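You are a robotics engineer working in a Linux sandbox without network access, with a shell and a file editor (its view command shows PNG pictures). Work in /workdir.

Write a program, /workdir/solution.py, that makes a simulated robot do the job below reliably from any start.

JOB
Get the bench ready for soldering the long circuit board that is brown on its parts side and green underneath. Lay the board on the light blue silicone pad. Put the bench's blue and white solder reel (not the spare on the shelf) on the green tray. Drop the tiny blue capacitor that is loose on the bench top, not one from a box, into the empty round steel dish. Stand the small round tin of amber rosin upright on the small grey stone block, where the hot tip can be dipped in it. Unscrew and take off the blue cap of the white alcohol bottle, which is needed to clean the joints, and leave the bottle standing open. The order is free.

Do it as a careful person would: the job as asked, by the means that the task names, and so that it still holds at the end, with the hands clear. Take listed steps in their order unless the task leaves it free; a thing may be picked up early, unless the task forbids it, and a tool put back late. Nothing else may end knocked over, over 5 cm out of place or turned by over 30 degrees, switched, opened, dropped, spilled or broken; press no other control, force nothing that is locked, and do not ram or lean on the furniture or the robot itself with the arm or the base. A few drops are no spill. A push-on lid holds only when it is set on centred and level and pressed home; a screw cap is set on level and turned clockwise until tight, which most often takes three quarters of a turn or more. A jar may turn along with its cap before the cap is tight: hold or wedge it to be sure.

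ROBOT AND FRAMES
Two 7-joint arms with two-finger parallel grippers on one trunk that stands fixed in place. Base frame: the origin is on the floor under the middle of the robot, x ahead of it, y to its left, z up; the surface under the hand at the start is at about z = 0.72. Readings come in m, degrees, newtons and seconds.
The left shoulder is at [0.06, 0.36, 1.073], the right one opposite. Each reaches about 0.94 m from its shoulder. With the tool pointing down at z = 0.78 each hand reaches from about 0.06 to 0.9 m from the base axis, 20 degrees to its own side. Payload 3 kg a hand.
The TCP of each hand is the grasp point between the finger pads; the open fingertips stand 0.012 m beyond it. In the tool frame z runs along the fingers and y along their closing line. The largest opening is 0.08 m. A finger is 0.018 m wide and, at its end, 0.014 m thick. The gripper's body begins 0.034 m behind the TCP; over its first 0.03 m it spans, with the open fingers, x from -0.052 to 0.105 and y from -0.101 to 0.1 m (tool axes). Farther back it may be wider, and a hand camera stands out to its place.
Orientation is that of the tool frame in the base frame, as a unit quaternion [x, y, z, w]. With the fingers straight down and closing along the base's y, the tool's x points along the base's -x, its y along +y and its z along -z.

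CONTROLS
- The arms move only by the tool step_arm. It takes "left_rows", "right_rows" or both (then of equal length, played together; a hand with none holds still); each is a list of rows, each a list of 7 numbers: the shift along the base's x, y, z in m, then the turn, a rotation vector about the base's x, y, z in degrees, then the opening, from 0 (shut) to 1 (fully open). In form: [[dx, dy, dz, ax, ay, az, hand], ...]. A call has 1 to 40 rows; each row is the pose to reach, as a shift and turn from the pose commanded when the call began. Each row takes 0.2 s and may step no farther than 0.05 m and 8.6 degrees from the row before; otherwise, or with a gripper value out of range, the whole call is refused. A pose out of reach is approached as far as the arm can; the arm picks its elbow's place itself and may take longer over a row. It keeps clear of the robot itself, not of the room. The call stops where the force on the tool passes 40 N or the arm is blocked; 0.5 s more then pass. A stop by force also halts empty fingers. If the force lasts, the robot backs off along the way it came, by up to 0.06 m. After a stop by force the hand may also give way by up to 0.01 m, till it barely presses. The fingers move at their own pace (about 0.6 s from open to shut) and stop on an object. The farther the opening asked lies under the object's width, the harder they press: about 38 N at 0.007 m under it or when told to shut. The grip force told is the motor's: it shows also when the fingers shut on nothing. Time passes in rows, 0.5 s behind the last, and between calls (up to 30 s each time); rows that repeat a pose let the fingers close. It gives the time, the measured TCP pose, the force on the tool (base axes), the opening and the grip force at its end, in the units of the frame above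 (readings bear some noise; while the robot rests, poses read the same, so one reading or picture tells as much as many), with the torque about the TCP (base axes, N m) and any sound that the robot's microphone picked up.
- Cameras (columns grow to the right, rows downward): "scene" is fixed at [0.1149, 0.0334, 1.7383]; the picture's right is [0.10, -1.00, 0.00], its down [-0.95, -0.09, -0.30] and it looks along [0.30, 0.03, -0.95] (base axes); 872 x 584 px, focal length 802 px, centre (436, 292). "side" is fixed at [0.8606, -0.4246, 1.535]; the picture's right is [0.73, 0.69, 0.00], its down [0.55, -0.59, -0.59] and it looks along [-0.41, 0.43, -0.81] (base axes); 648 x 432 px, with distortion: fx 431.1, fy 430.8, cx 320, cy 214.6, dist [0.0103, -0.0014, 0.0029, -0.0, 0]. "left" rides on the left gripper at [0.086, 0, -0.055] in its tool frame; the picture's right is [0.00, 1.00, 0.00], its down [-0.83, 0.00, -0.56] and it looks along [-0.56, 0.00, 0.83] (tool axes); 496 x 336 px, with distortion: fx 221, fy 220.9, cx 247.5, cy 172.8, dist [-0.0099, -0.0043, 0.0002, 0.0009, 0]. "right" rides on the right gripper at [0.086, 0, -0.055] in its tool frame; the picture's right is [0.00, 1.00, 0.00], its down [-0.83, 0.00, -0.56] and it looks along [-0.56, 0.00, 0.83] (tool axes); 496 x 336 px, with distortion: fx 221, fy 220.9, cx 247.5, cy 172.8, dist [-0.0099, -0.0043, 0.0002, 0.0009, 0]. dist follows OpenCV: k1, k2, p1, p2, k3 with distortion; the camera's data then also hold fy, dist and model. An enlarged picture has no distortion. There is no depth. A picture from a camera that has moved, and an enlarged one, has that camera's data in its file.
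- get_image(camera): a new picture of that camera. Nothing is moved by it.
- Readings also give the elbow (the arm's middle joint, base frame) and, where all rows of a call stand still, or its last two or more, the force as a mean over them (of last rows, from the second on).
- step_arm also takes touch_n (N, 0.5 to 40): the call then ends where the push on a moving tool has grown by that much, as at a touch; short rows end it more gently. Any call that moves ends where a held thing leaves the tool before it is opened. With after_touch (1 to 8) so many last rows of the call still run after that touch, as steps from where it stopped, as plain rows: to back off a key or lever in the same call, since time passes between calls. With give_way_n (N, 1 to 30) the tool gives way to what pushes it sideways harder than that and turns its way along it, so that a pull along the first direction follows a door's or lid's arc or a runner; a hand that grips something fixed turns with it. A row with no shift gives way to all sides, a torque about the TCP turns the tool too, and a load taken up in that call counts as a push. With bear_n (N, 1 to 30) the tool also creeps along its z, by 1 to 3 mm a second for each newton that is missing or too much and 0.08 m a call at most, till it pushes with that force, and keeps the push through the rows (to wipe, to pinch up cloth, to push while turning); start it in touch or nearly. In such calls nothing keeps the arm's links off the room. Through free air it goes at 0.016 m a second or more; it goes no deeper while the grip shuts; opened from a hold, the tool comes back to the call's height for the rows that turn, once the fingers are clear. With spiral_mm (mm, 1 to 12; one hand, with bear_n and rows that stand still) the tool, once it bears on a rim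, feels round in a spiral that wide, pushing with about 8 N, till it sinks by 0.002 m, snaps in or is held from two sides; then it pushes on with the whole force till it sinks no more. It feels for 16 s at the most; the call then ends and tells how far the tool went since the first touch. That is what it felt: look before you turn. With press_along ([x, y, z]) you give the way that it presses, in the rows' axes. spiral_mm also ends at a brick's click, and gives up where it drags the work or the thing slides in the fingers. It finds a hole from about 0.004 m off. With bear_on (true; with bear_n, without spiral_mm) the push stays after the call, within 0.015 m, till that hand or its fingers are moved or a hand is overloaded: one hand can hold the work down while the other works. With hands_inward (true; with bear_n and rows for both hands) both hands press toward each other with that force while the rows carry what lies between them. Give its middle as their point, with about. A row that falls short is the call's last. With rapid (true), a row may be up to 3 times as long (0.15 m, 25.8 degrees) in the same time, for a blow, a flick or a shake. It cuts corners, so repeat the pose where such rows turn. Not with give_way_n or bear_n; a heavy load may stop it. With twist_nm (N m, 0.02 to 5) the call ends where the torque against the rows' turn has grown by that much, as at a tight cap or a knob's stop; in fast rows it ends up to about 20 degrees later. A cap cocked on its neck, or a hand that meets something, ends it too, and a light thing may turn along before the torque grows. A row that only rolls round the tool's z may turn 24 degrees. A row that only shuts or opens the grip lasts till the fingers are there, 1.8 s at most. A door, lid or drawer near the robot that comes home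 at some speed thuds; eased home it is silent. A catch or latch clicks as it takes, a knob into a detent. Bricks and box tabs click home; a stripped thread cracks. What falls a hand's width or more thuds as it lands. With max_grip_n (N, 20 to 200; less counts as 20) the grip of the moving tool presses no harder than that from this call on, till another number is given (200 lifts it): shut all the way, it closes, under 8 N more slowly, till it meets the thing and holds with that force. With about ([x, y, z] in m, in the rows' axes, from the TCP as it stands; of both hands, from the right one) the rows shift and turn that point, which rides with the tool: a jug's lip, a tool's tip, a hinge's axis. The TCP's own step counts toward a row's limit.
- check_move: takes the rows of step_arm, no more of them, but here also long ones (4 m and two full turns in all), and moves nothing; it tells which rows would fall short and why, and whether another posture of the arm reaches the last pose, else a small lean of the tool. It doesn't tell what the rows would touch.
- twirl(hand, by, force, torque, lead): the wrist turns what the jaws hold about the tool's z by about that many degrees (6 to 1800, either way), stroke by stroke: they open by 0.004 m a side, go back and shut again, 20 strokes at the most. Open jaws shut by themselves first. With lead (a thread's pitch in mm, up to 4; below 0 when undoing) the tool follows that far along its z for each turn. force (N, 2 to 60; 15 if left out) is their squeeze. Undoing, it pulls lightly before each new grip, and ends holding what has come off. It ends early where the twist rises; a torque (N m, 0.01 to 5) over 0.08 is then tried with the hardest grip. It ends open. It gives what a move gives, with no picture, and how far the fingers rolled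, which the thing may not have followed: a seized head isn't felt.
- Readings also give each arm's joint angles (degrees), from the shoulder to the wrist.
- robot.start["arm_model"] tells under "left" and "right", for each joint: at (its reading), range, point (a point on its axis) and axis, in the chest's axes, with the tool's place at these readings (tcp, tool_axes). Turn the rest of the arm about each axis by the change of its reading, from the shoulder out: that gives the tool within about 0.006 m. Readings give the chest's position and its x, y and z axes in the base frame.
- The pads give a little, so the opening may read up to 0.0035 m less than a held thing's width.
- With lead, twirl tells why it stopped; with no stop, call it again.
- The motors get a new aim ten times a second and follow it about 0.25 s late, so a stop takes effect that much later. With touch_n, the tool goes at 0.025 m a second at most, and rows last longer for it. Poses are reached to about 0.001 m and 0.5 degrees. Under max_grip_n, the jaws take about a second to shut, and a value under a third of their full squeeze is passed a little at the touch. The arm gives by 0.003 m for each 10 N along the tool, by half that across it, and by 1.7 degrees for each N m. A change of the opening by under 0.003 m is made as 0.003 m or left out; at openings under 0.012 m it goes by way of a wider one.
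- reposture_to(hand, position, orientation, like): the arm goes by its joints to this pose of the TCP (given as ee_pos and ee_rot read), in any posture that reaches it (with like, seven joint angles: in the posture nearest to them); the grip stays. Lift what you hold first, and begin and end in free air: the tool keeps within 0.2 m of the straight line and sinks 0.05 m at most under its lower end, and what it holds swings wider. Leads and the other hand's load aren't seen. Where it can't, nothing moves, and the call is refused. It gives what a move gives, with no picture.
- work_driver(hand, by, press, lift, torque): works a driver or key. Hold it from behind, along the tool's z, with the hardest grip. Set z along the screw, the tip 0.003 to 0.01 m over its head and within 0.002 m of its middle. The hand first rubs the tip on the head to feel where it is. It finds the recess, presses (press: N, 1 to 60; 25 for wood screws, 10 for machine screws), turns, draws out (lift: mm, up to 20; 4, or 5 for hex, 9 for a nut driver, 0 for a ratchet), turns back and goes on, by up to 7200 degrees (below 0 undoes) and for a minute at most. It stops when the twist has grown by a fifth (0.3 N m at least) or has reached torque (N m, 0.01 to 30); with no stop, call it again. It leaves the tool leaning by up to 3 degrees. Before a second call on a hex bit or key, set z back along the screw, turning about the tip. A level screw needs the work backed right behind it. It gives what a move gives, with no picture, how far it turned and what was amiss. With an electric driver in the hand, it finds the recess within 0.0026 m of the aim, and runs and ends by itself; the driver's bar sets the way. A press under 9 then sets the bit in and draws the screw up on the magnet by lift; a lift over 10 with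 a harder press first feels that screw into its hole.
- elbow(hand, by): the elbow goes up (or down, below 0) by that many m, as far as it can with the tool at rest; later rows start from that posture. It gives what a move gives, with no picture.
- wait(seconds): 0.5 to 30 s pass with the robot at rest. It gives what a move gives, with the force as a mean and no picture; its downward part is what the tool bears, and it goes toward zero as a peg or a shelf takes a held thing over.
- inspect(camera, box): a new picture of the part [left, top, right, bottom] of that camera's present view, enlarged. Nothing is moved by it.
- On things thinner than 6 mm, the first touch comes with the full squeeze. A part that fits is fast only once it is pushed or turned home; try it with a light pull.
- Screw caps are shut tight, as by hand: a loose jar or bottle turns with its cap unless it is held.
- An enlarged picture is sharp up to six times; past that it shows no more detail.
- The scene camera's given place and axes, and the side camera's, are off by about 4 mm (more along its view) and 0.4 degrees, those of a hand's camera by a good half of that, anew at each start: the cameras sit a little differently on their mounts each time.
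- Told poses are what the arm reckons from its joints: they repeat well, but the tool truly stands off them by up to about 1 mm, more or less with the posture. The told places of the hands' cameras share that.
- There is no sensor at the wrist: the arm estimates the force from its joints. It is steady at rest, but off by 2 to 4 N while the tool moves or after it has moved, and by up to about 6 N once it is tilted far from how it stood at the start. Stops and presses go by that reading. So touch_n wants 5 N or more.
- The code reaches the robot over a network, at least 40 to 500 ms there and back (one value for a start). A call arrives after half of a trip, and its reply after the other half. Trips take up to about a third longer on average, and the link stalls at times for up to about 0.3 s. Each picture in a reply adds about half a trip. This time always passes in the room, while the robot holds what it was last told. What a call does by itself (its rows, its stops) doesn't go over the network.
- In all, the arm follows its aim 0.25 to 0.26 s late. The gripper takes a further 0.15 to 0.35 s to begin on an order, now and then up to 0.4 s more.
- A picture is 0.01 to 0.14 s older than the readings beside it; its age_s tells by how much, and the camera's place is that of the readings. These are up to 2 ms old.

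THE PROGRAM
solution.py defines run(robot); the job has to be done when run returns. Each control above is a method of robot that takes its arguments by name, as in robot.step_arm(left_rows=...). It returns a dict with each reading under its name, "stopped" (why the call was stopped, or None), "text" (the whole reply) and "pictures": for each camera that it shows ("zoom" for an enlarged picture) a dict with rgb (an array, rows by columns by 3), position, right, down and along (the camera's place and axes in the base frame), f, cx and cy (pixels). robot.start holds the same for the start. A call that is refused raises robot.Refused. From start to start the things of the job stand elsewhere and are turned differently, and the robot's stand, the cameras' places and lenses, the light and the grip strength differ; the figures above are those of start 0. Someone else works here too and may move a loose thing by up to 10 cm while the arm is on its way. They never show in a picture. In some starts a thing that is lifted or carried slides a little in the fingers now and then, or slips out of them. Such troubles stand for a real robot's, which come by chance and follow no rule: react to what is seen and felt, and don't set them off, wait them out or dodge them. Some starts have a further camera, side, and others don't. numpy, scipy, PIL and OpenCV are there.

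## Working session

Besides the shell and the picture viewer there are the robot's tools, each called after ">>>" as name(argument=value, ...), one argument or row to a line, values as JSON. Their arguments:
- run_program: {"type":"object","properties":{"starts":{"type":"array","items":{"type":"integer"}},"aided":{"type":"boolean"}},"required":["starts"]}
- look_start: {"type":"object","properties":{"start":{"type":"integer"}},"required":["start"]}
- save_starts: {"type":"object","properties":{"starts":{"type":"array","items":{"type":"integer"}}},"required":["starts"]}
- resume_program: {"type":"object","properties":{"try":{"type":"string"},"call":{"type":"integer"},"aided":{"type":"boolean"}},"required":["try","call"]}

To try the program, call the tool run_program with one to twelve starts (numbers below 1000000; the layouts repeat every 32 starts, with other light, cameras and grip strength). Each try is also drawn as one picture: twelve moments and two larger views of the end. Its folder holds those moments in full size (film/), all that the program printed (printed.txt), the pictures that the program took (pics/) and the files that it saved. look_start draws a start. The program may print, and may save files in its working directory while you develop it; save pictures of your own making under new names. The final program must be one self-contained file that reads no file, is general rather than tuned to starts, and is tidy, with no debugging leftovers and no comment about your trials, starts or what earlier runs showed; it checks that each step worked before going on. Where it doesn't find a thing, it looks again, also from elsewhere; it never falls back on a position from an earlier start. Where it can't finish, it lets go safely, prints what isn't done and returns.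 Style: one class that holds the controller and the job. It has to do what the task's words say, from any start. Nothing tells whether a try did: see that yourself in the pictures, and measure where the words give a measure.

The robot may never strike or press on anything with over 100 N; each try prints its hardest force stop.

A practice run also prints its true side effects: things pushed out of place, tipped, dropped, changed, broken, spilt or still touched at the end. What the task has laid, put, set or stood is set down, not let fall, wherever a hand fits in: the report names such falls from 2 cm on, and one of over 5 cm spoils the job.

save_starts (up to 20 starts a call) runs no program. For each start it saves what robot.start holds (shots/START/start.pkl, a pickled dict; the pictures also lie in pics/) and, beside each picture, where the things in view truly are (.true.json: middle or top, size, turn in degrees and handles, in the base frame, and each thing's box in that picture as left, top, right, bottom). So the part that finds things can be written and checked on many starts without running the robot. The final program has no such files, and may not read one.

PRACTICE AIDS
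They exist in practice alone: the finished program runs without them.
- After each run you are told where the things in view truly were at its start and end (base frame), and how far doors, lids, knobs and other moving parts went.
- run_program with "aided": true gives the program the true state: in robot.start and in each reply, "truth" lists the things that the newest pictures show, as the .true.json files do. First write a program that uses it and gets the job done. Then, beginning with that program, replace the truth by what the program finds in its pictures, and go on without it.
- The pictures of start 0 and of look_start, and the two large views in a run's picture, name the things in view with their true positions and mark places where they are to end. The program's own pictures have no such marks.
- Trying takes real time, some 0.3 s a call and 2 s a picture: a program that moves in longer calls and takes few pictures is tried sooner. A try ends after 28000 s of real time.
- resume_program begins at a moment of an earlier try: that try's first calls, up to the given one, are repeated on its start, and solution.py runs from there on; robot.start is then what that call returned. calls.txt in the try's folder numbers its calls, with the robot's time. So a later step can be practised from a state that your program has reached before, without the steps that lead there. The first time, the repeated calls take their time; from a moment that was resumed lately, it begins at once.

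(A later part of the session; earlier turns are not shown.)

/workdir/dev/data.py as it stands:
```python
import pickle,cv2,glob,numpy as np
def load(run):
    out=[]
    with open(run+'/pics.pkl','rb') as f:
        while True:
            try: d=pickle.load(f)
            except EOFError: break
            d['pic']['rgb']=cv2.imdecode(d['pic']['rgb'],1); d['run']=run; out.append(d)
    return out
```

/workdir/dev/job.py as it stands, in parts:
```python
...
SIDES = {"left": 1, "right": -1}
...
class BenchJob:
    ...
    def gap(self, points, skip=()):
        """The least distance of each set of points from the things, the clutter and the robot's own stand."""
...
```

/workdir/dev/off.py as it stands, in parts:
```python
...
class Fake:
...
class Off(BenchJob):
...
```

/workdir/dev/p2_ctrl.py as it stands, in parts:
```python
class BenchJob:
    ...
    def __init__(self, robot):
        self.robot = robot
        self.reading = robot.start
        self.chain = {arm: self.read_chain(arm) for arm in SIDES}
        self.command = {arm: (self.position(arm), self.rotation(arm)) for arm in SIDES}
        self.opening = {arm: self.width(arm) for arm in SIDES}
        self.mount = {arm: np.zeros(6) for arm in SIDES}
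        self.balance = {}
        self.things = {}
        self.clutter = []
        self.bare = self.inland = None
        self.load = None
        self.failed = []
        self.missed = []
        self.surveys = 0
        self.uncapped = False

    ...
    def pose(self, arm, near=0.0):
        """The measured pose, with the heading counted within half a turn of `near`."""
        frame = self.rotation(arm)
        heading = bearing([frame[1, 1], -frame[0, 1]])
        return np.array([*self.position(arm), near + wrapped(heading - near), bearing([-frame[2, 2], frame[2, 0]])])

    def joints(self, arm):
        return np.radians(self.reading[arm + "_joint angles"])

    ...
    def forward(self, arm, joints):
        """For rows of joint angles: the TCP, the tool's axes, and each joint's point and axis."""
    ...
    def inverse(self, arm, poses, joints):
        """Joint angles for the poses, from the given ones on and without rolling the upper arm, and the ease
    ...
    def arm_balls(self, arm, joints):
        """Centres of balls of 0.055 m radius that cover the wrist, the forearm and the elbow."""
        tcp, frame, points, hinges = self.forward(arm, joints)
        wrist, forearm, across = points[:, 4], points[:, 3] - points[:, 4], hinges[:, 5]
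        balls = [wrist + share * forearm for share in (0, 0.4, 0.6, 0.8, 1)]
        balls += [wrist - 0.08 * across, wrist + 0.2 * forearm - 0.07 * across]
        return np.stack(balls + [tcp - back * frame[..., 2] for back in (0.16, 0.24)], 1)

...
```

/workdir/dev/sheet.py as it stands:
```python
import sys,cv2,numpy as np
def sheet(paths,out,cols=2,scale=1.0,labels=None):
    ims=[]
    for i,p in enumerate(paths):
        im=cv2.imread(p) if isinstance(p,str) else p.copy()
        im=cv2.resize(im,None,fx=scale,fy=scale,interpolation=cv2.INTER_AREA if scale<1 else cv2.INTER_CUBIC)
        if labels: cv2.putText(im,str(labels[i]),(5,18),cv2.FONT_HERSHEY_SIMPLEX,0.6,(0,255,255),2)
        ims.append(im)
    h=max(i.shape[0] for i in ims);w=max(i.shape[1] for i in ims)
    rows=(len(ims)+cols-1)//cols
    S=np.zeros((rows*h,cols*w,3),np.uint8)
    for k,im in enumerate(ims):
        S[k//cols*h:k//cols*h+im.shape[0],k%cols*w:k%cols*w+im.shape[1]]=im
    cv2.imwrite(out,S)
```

```bash
cd /workdir && cat > dev/fl <<'E'
#!/bin/sh
# the lines round each failure
/workdir/dev/lg $1 260 | sed 's/ q [-0-9 ]*/ /; s/; the commanded pose.*//' | grep -v "inspect\| repo " | grep -B${2:-6} -A${3:-4} "FAILED"
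E
chmod +x dev/fl; for s in 112 114 120; do echo == $s; dev/fl runs/011_start$s 7 4; done
```

```text
== 112
## CONFIRM tin True 0.78/0.8 moved 0.0
53 115 r 17 [0.6404,-0.1365,0.736] F [-1.7,-1.2,0.8] w 0.0552 0 
54 117 r 3 [0.6405,-0.1365,0.7361] F [-1.6,-1.1,0.9] w 0.04 40 
55 119 r 5 [0.6403,-0.1364,0.7657] F [-0.2,-0.5,0.7] w 0.04 40 
      * rosin tin [0.641,-0.136,0.761] -99.0 0
56 120 r 18 [0.6243,-0.1745,0.7978] F [-0.9,-0.3,1.1] w 0.022 0 stopped in row 4 (right hand): the held thing left the tool
      * rosin tin [0.65,-0.155,0.732] -103.0 0
## FAILED
57 124 r 8 [0.6497,-0.2245,0.7662] F [-1.4,-0.2,-0.2] w 0.0 31 
58 127 r 7 [0.6495,-0.2253,1.0009] F [-1.0,-1.1,0.3] w 0.0 31 
## SURVEY cap^ 0.80/0.6 bott 0.00/0.6 tray 0.69/1.7 reel^ 0.84/0.9 bloc 0.75/1.3 tin 0.75/1.9 dish 0.83/0.9 capa 0.88/1.1 pad 0.90/0.5 boar 0.63/0.8
## PLAN tin r t0 a0.00 165>165 m-0.9
--
## PLAN boar r t0 a0.02 57>159 m-1.5
102 210 r 6 [0.522,-0.4257,0.9997] F [-1.5,-1.3,0.9] w 0.062 0 
104 217 r 6 [0.5003,0.0693,0.8545] F [-1.0,-0.7,1.4] w 0.062 0 
105 219 r 5 [0.5003,0.0694,0.8168] F [-0.4,-0.7,1.3] w 0.062 0 
## CONFIRM board True 0.56/1.0 moved 1.5
107 223 r 7 [0.4993,0.0682,0.7619] F [-0.7,0.2,1.6] w 0.062 0 
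## ## CONFIRM board False 0.47/11.2 moved 12.1
## FAILED
109 226 r 7 [0.4994,0.0683,1.0002] F [-0.4,-0.1,-0.4] w 0.062 0 
## SURVEY cap^ 0.73/0.8 bott 0.00/0.8 tray 0.68/1.7 reel^ 0.86/0.9 bloc 0.73/1.0 tin^ 0.68/1.5 dish 0.84/0.9 capa 0.92/0.7 pad 0.90/0.5 boar 0.66/0.8
## PLAN capa r t0 a0.00 15>29 m-2.0
137 275 r 6 [0.5402,0.1977,0.8552] F [-1.4,-0.3,0.4] w 0.024 0 
== 114
## PLAN capa r t0 a0.00 -15>0 m-1.9
62 130 r 6 [0.466,-0.2705,0.9999] F [-0.5,1.4,0.5] w 0.0237 0 
64 136 r 6 [0.5202,0.1638,0.855] F [0.2,0.5,1.5] w 0.0237 0 
65 138 r 5 [0.5203,0.1638,0.819] F [1.0,-0.2,0.9] w 0.0237 0 
## CONFIRM capacitor True 0.39/1.1 moved 1.8
67 142 r 7 [0.5212,0.1632,0.764] F [-0.4,1.0,0.5] w 0.0237 0 
## ## CONFIRM capacitor False none 
## FAILED
69 144 r 7 [0.5206,0.1627,0.9999] F [1.4,1.6,0.5] w 0.0237 0 
## SURVEY cap^ 0.73/1.2 bott 0.00/1.2 tray 0.68/0.7 reel^ 0.95/1.2 bloc 0.84/1.3 tin^ 0.79/2.2 dish 0.58/2.0 capa 0.64/0.5 pad 0.91/0.7 boar 0.71/0.9
## PLAN boar r t0 a0.00 92>158 m-2.0
97 195 r 6 [0.3754,0.0907,0.8552] F [0.7,0.9,-0.3] w 0.0618 0 
--
## CONFIRM board True 0.73/1.3 moved 2.1
100 201 r 7 [0.3776,0.0905,0.7627] F [-1.7,0.1,1.5] w 0.0618 0 
## CONFIRM board True 0.59/1.5 moved 1.0
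102 207 r 18 [0.3778,0.0907,0.7326] F [0.7,0.3,1.0] w 0.0618 0 TOUCH row 18
103 209 r 3 [0.3777,0.0907,0.7326] F [0.6,0.6,0.3] w 0.0486 44 
104 211 r 5 [0.3776,0.0907,0.762] F [1.5,-0.1,0.5] w 0.0387 0 stopped in row 5 (right hand): the held thing left the tool
      * board [0.374,0.091,0.728] -87.0 0
## FAILED
105 214 r 7 [0.4529,0.0909,0.7614] F [2.3,0.5,-0.8] w 0.0 33 
106 216 r 7 [0.4523,0.0904,0.9998] F [0.0,1.1,1.0] w 0.0 34 
## SURVEY cap^ 0.76/0.9 bott 0.00/0.9 tray 0.66/0.7 reel^ 0.90/1.2 bloc 0.84/1.3 tin^ 0.81/0.8 dish 0.57/2.0 capa 0.66/0.0 pad 0.91/0.7 boar 0.70/1.4
## PLAN boar l t0 a0.00 272>338 m-2.1
--
## CONFIRM board True 0.65/1.4 moved 1.0
138 273 l 18 [0.3755,0.0909,0.7324] F [0.9,-2.3,1.4] w 0.0621 0 TOUCH row 18
139 275 l 3 [0.3755,0.0909,0.7323] F [1.1,-2.2,2.5] w 0.0486 44 
140 276 l 5 [0.375,0.0902,0.7617] F [2.1,0.1,0.5] w 0.0486 44 
      * board [0.375,0.09,0.757] -87.0 0
141 279 l 14 [0.4241,0.0063,0.7868] F [0.5,-0.4,1.4] w 0.0387 0 stopped in row 9 (left hand): the held thing left the tool
      * board [0.416,0.021,0.728] -55.0 0
## FAILED
142 284 l 15 [0.5242,0.2567,0.7618] F [1.0,0.1,0.3] w 0.0 34 
143 286 l 7 [0.5238,0.257,1.0001] F [1.4,0.0,0.2] w 0.0 34 
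## SURVEY cap^ 0.78/1.2 bott 0.00/1.2 tray 0.69/0.7 reel^ 0.91/1.2 bloc 0.84/1.3 tin^ 0.81/0.5 dish 0.57/0.7 capa 0.63/0.7 pad 0.92/1.3 boar 0.69/0.2
## PLAN boar l t0 a0.00 305>158 m-2.1
--
      * board [0.418,0.022,0.728] -55.0 0
178 349 l 5 [0.4159,0.0222,0.7616] F [1.9,-1.0,-0.6] w 0.0486 44 
      * board [0.417,0.022,0.757] -55.0 0
179 354 l 21 [0.4454,-0.0273,0.888] F [0.6,-1.4,0.0] w 0.0486 44 
      * board [0.445,-0.027,0.883] -157.0 0
180 356 l 11 [0.4526,-0.0385,0.888] F [1.5,-1.3,0.5] w 0.0153 0 heard: thud stopped in row 4 (left hand): the held thing left the tool
      * board [0.356,0.067,0.734] -131.0 11
## FAILED
181 362 l 21 [0.6769,-0.0135,0.783] F [1.9,-0.2,-0.7] w 0.0 34 
      * board [0.356,0.068,0.728] -131.0 0
182 363 l 2 [0.6772,-0.0135,0.7624] F [1.6,-1.7,-0.4] w 0.0 34 
183 365 l 7 [0.6767,-0.0136,1.0008] F [1.7,-0.8,-0.2] w 0.0 34 
== 120
## CONFIRM board True 0.46/1.6 moved 0.0
53 115 r 18 [0.4607,0.3161,0.732] F [0.2,-2.5,2.1] w 0.0619 0 TOUCH row 18
54 118 r 3 [0.4608,0.3161,0.732] F [0.4,-2.1,1.6] w 0.0486 38 
55 119 r 5 [0.4598,0.3169,0.7618] F [0.8,-1.5,-1.1] w 0.0486 38 
      * board [0.457,0.318,0.758] 169.0 0
56 123 r 18 [0.3975,-0.0142,0.7885] F [-0.8,0.4,-0.6] w 0.0046 0 stopped in row 17 (right hand): the held thing left the tool
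      * board [0.403,0.015,0.728] 73.0 0
## FAILED
57 128 r 10 [0.4727,0.1104,0.7622] F [1.3,-2.0,2.5] w 0.0 30 
58 130 r 7 [0.4727,0.11,1.0002] F [0.9,-0.6,1.5] w 0.0 30 
## SURVEY cap^ 0.75/0.4 bott 0.00/0.4 tray 0.70/1.1 reel^ 0.88/1.4 bloc 0.67/0.8 tin 0.76/0.7 dish 0.65/0.7 capa 0.30/0.7 pad 0.90/0.5 boar 0.73/1.5
## PLAN boar l t0 a0.02 253>245 m-1.1
--
## CONFIRM tin True 0.67/0.7 moved 0.0
129 261 r 16 [0.5768,0.1151,0.7389] F [0.9,-1.5,4.0] w 0.0556 0 
130 264 r 3 [0.5768,0.1149,0.7387] F [1.1,-1.4,4.2] w 0.0388 38 
131 265 r 5 [0.5772,0.1152,0.7689] F [1.6,-1.4,2.4] w 0.0388 38 
      * rosin tin [0.583,0.112,0.762] 143.0 0
132 268 r 21 [0.6439,0.0391,0.8085] F [-0.1,-3.0,0.0] w 0.0388 37 right OOR: row 11 (row 11: the arm is stretched; short by 0.013 m and 8.0 degrees)
      * rosin tin [0.644,0.033,0.802] 83.0 0
## FAILED
133 273 r 12 [0.5141,0.0941,0.7683] F [0.1,-3.7,0.9] w 0.0388 38 
      * rosin tin [0.518,0.09,0.762] 128.0 0
134 275 r 3 [0.5142,0.0942,0.7566] F [1.6,-2.3,0.5] w 0.0388 38 
      * rosin tin [0.518,0.09,0.75] 128.0 0
--
## CONFIRM tin True 0.49/0.7 moved 1.7
171 338 r 16 [0.5165,0.0959,0.7386] F [0.1,-2.6,1.5] w 0.0546 0 
172 340 r 3 [0.5165,0.0959,0.7387] F [0.1,-2.5,1.5] w 0.0388 38 
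173 342 r 5 [0.5162,0.0957,0.7684] F [2.2,-3.4,1.2] w 0.0388 38 
      * rosin tin [0.52,0.09,0.762] 128.0 0
174 346 r 21 [0.6015,0.0199,0.8886] F [3.4,-2.6,0.3] w 0.0385 38 right OOR: row 13 (row 13: the arm is stretched; short by 0.006 m and 3.0 degrees)
      * rosin tin [0.598,0.014,0.879] 72.0 1
## FAILED
175 352 r 21 [0.5714,0.1476,0.8033] F [2.1,-0.8,2.2] w 0.0 30 heard: thud stopped in row 19 (right hand): the held thing left the tool
      * rosin tin [0.529,0.159,0.732] 162.0 0
176 354 r 6 [0.5716,0.1472,0.9997] F [0.9,-3.8,3.0] w 0.0 30 
## SURVEY cap^ 0.81/0.2 bott 0.00/0.2 tray 0.70/1.1 reel^ 0.79/1.4 bloc 0.68/1.1 tin 0.77/1.0 dish 0.66/0.7 capa^ 0.59/1.5 pad 0.90/1.8 boar^ 0.78/0.9
```

```bash
cd /workdir/dev && grep -h "CONFIRM" ../runs/01[01]*/log.txt | sed 's/## ##/##/' | awk '{split($5,a,"/"); if ($5!="none") print $3,a[1],a[2]}' | python3 -c "
import sys,numpy as np,collections
D=collections.defaultdict(list)
for l in sys.stdin:
    p=l.split()
    if len(p)==3: D[p[0]].append((float(p[1]),float(p[2])))
for n,v in D.items():
    v=np.array(v);print(n,len(v),'fit',np.sort(v[:,0])[:5],np.median(v[:,0]),'err',np.median(v[:,1]),np.sort(v[:,1])[-4:])
"; python3 - <<'E'
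from data import *
from sheet import sheet
ims=[];lab=[]
for s in (114,120,116):
    D=load('../runs/011_start%d'%s)
    for d in D:
        if d['tag'] in('sight capacitor','sight dish'): ims.append(d['pic']['rgb'][...,::-1]);lab.append('%d %d'%(s,d['n']))
sheet(ims[:12],'../view/b.png',4,0.8,lab)
E
```

```text
board 52 fit [0.33 0.36 0.39 0.39 0.43] 0.585 err 1.4 [ 3.   4.9  8.4 11.2]
pad 14 fit [0.47 0.7  0.78 0.78 0.8 ] 0.87 err 2.0 [2.5 2.9 3.1 3.3]
tin 50 fit [0.28 0.36 0.39 0.43 0.49] 0.83 err 1.2 [2.5 2.5 2.5 2.5]
block 13 fit [0.46 0.47 0.47 0.67 0.7 ] 0.73 err 1.2 [1.6 1.8 2.1 2.4]
reel 42 fit [0.36 0.4  0.43 0.47 0.5 ] 0.875 err 1.6 [2.4 2.5 2.6 3. ]
tray 14 fit [0.29 0.3  0.3  0.3  0.32] 0.33 err 1.9 [3.2 4.  4.3 4.4]
capacitor 46 fit [0.14 0.23 0.31 0.35 0.35] 0.645 err 1.1 [1.8 1.8 1.9 2.1]
dish 14 fit [0.18 0.24 0.25 0.25 0.26] 0.3 err 1.5499999999999998 [2.3 2.4 2.6 2.9]
cap 43 fit [0.69 0.75 0.76 0.77 0.79] 0.95 err 1.1 [2.1 2.2 2.2 2.7]
```

View /workdir/view/b.png

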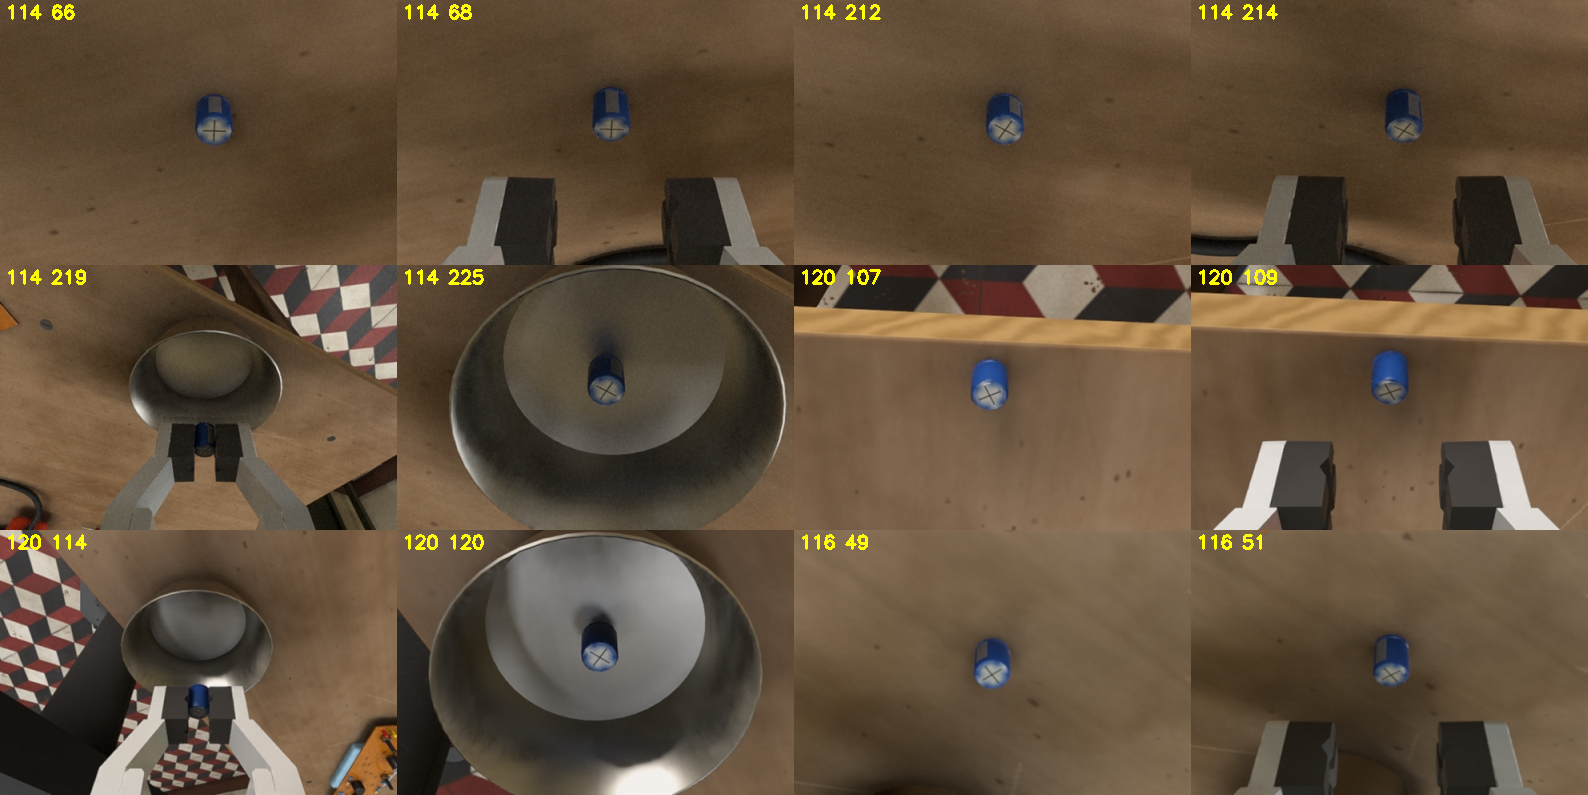

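```bash
cd /workdir && f(){ dev/lg $1 200 | sed 's/ q [-0-9 ]*/ /; s/ F \[[^]]*\]//' | grep -B${3:-4} -A1 -m1 "\* $2"; echo; }; f runs/011_start116 "bottle" 7; f runs/011_start106 "rosin tin" 6; f runs/011_start106 "steel dish"; f runs/011_start115 "rosin tin";  f runs/011_start119 "rosin tin"; f runs/010_start5 "steel dish"; cd dev; python3 - <<'E'
from data import *
from sheet import sheet
ims=[]
for s in (114,120):
    D=load('../runs/011_start%d'%s)
    S=[d for d in D if d['tag']=='survey0' and d['cam']=='left']
    ims+=[S[k]['pic']['rgb'][...,::-1] for k in (0,5,7)]
sheet(ims,'../view/b.png',3,1)
E
```

```text
88 207 r 6 [0.7784,0.0165,0.8088] w 0.0548 0 
89 inspect right sight tin 2.38 times
## CONFIRM tin True 0.92/1.6 moved 3.4
90 212 r 8 [0.8262,0.0257,0.7689] w 0.0548 0 
91 inspect right sight tin 1.76 times
## CONFIRM tin True 0.43/1.5 moved 0.8
92 216 r 16 [0.8264,0.0262,0.7393] w 0.0548 0 the right forearm leant on something,up to 7 N
      * bottle [0.559,0.037,0.781] -16.0 0
93 218 r 3 [0.8265,0.0262,0.7393] w 0.0389 32 

## CONFIRM tin True 0.80/2.5 moved 1.9
149 264 r 7 [0.8236,-0.2488,0.7665] w 0.0546 0 
150 inspect right sight tin 1.67 times
## CONFIRM tin True 0.74/2.5 moved 0.0
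151 268 r 17 [0.8232,-0.249,0.7364] w 0.0546 0 
152 270 r 3 [0.8232,-0.2489,0.7364] w 0.0397 39 
      * rosin tin [0.823,-0.249,0.732] 153.0 0
153 272 r 5 [0.8232,-0.2489,0.767] w 0.0397 39 

98 180 repo l 0 [0.3302,0.6002,1.1003] w 0.08 0 
99 185 repo r 0 [0.4035,0.1366,1.0002] w 0.0548 0 
100 186 r 6 [0.4031,0.1366,0.8546] w 0.0238 0 
101 189 r 5 [0.4027,0.1362,0.8185] w 0.0238 0 
      * steel dish [0.462,0.159,0.736] -172.0 0
102 inspect right sight capacitor 3.55 times

29 58 r 5 [0.5744,-0.105,0.8213] w 0.055 0 
30 inspect right sight tin 2.35 times
## CONFIRM tin True 0.82/2.3 moved 2.6
31 62 r 7 [0.5718,-0.106,0.7664] w 0.055 0 
      * rosin tin [0.53,-0.143,0.732] -166.0 0
32 inspect right sight tin 1.67 times

## CONFIRM tin True 0.81/1.1 moved 0.8
66 114 r 17 [0.6858,-0.2011,0.7362] w 0.0549 0 
67 115 r 3 [0.6857,-0.2012,0.7361] w 0.0398 43 
68 117 r 5 [0.6856,-0.2016,0.7667] w 0.0398 43 
      * rosin tin [0.686,-0.202,0.763] -39.0 0
69 120 r 12 [0.5344,-0.1278,0.7985] w 0.0398 43 

45 88 l 6 [0.4823,-0.2136,0.9998] w 0.0238 0 
46 90 repo l 0 [0.4341,0.3325,1.0001] w 0.0238 0 
47 92 l 6 [0.434,0.3327,0.8552] w 0.0238 0 
48 94 l 5 [0.434,0.3326,0.8179] w 0.0238 0 
      * steel dish [0.472,0.414,0.736] 115.0 0
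49 inspect left sight capacitor 3.58 times
```

View /workdir/view/b.png

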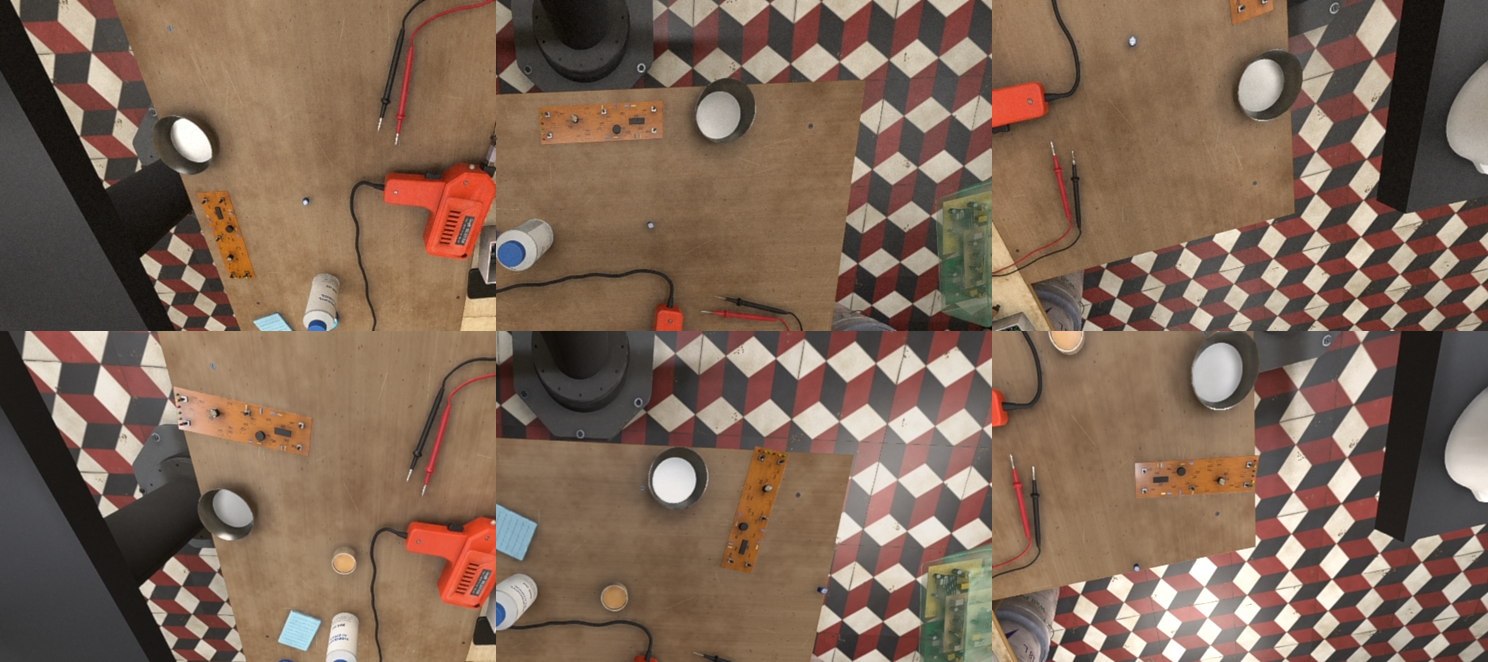

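```bash
cd /workdir && grep -h "leant\|heard\|hardest" runs/01[01]*/log.txt | cut -c1-250 | sed 's/F \[[^]]*\]//' | head -20; sed -n '/^9[0-5] /p' runs/011_start116/log.txt | cut -c1-200; cd dev; python3 - <<'E'
from off import *
from sheet import sheet
j=Off(Fake())
ims=[];lab=[]
for s in (106,119):
    D=load('../runs/011_start%d'%s)
    for d in D:
        if d['tag'] in('sight tin',): ims.append(d['pic']['rgb'][...,::-1]);lab.append('%d %d'%(s,d['n']))
sheet(ims[:10],'../view/b.png',5,0.6,lab)
D=load('../runs/011_start116')
q=np.radians([[d for d in D if d['n']==91][0]['reading']['right_joint angles']])
q=j.inverse('right',np.array([[0.8264,0.0262,0.7393,-165,35]]),q)[0]
print(np.degrees(q).round());b=j.arm_balls('right',q)[0];print(b.round(3))
j.things={'bottle':SimpleNamespace(xy=np.array([0.571,0.028]),yaw=0,foot=0)}
print((j.gap(b[:,None])).round(3));f=j.forward('right',q);print(f[2].round(3),f[3].round(2))
E
```

```text
180 356 step l 11 [0.4526, -0.0385, 0.888]  w 0.0153 0 q 29 18 16 125 -8 38 -128 heard: thud stopped in row 4 (left hand): the held thing left the tool; the commanded pose is now the measured one
92 216 step r 16 [0.8264, 0.0262, 0.7393]  w 0.0548 0 q 26 79 1 51 -24 17 -148 the right forearm leant on something, up to 7 N
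175 352 step r 21 [0.5714, 0.1476, 0.8033]  w 0.0 30 q 60 51 -10 87 -49 47 -63 heard: thud stopped in row 19 (right hand): the held thing left the tool; the commanded pose is now the measured one
90 212 step r 8 [0.8262, 0.0257, 0.7689] F [-1.4, -0.8, 1.0] w 0.0548 0 q 26 74 0 56 -24 17 -148
91 inspect right sight tin 1.76 times
92 216 step r 16 [0.8264, 0.0262, 0.7393] F [-1.5, -1.0, 0.8] w 0.0548 0 q 26 79 1 51 -24 17 -148 the right forearm leant on something, up to 7 N
93 218 step r 3 [0.8265, 0.0262, 0.7393] F [-1.6, -1.0, 0.7] w 0.0389 32 q 26 79 1 51 -24 17 -148
94 220 step r 5 [0.8261, 0.0264, 0.769] F [-2.3, -1.7, -0.2] w 0.0389 32 q 26 74 1 56 -25 17 -147
95 225 step r 19 [0.7408, -0.3261, 0.7919] F [-0.9, 0.5, 0.3] w 0.0389 32 q 36 49 -34 112 -18 -2 -115
[[  26.   79.    0.   51.  -24.   17. -148.]]
[[ 0.664 -0.065  0.866]
 [ 0.54  -0.126  0.94 ]
 [ 0.478 -0.157  0.977]
 [ 0.415 -0.187  1.014]
 [ 0.353 -0.218  1.051]
 [ 0.715 -0.122  0.89 ]
 [ 0.646 -0.145  0.924]
 [ 0.738  0.002  0.87 ]
 [ 0.693 -0.009  0.936]]
[0.108 0.162 0.224 0.293 0.338 0.187 0.181 0.145 0.137]
[[[ 0.06  -0.36   1.073]
  [ 0.06  -0.36   1.073]
  [ 0.34  -0.225  1.132]
  [ 0.353 -0.218  1.051]
  [ 0.664 -0.065  0.866]
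  [ 0.664 -0.065  0.866]
  [ 0.771  0.011  0.821]]] [[[ 0.    0.    1.  ]
  [-0.44  0.9   0.  ]
  [ 0.88  0.43  0.19]
  [-0.44  0.9   0.01]
  [ 0.68  0.34 -0.65]
  [-0.63  0.71 -0.3 ]
  [ 0.55  0.15 -0.82]]]
```

View /workdir/view/b.png

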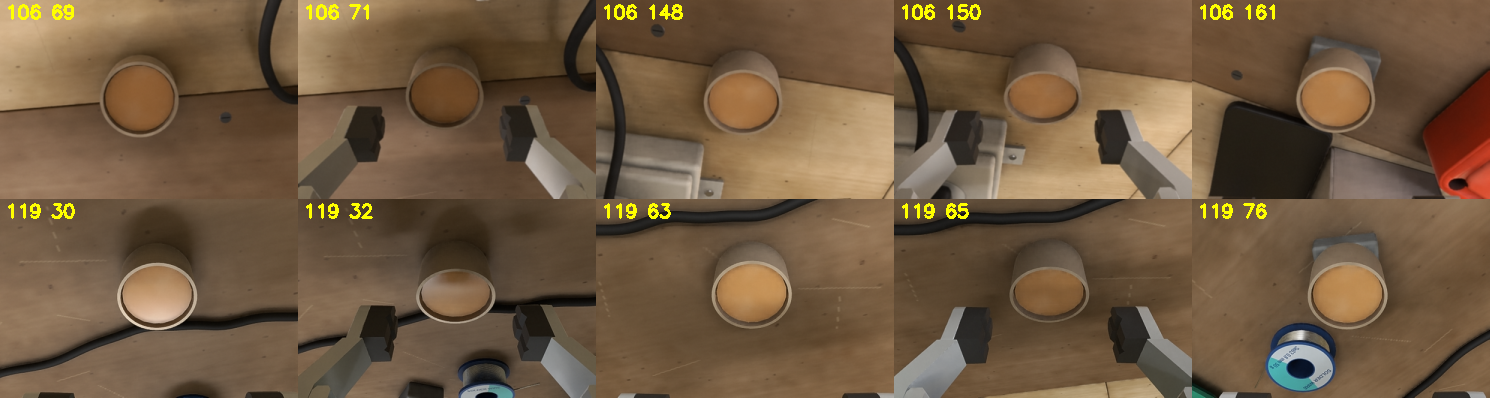

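```bash
cd /workdir/dev; cat > ov.py <<'E'
from off import *
from sheet import sheet
ims=[]
for s,cam in ((0,'scene'),(0,'side'),(5,'scene'),(7,'scene')):
    f=Fake();f.start=pickle.load(open('/workdir/shots/%d/start.pkl'%s,'rb'));j=Off(f);p=f.start['pictures'][cam];im=p['rgb'][...,::-1].copy()
    for a in SIDES:
        for k,b in enumerate(j.arm_balls(a,j.joints(a)[None])[0]):
            d=b-p['position'];w=d@p['along']
            if w>0.05:
                c=(int(p['cx']+p['f']*(d@p['right'])/w),int(p['cy']+p['f']*(d@p['down'])/w));cv2.circle(im,c,int(p['f']*0.055/w),(0,0,255),1);cv2.putText(im,str(k),c,0,0.6,(255,0,0),2)
    ims.append(im)
sheet(ims,'../view/b.png',2,0.8)
E
python3 ov.py
```

```text
(no output)
```

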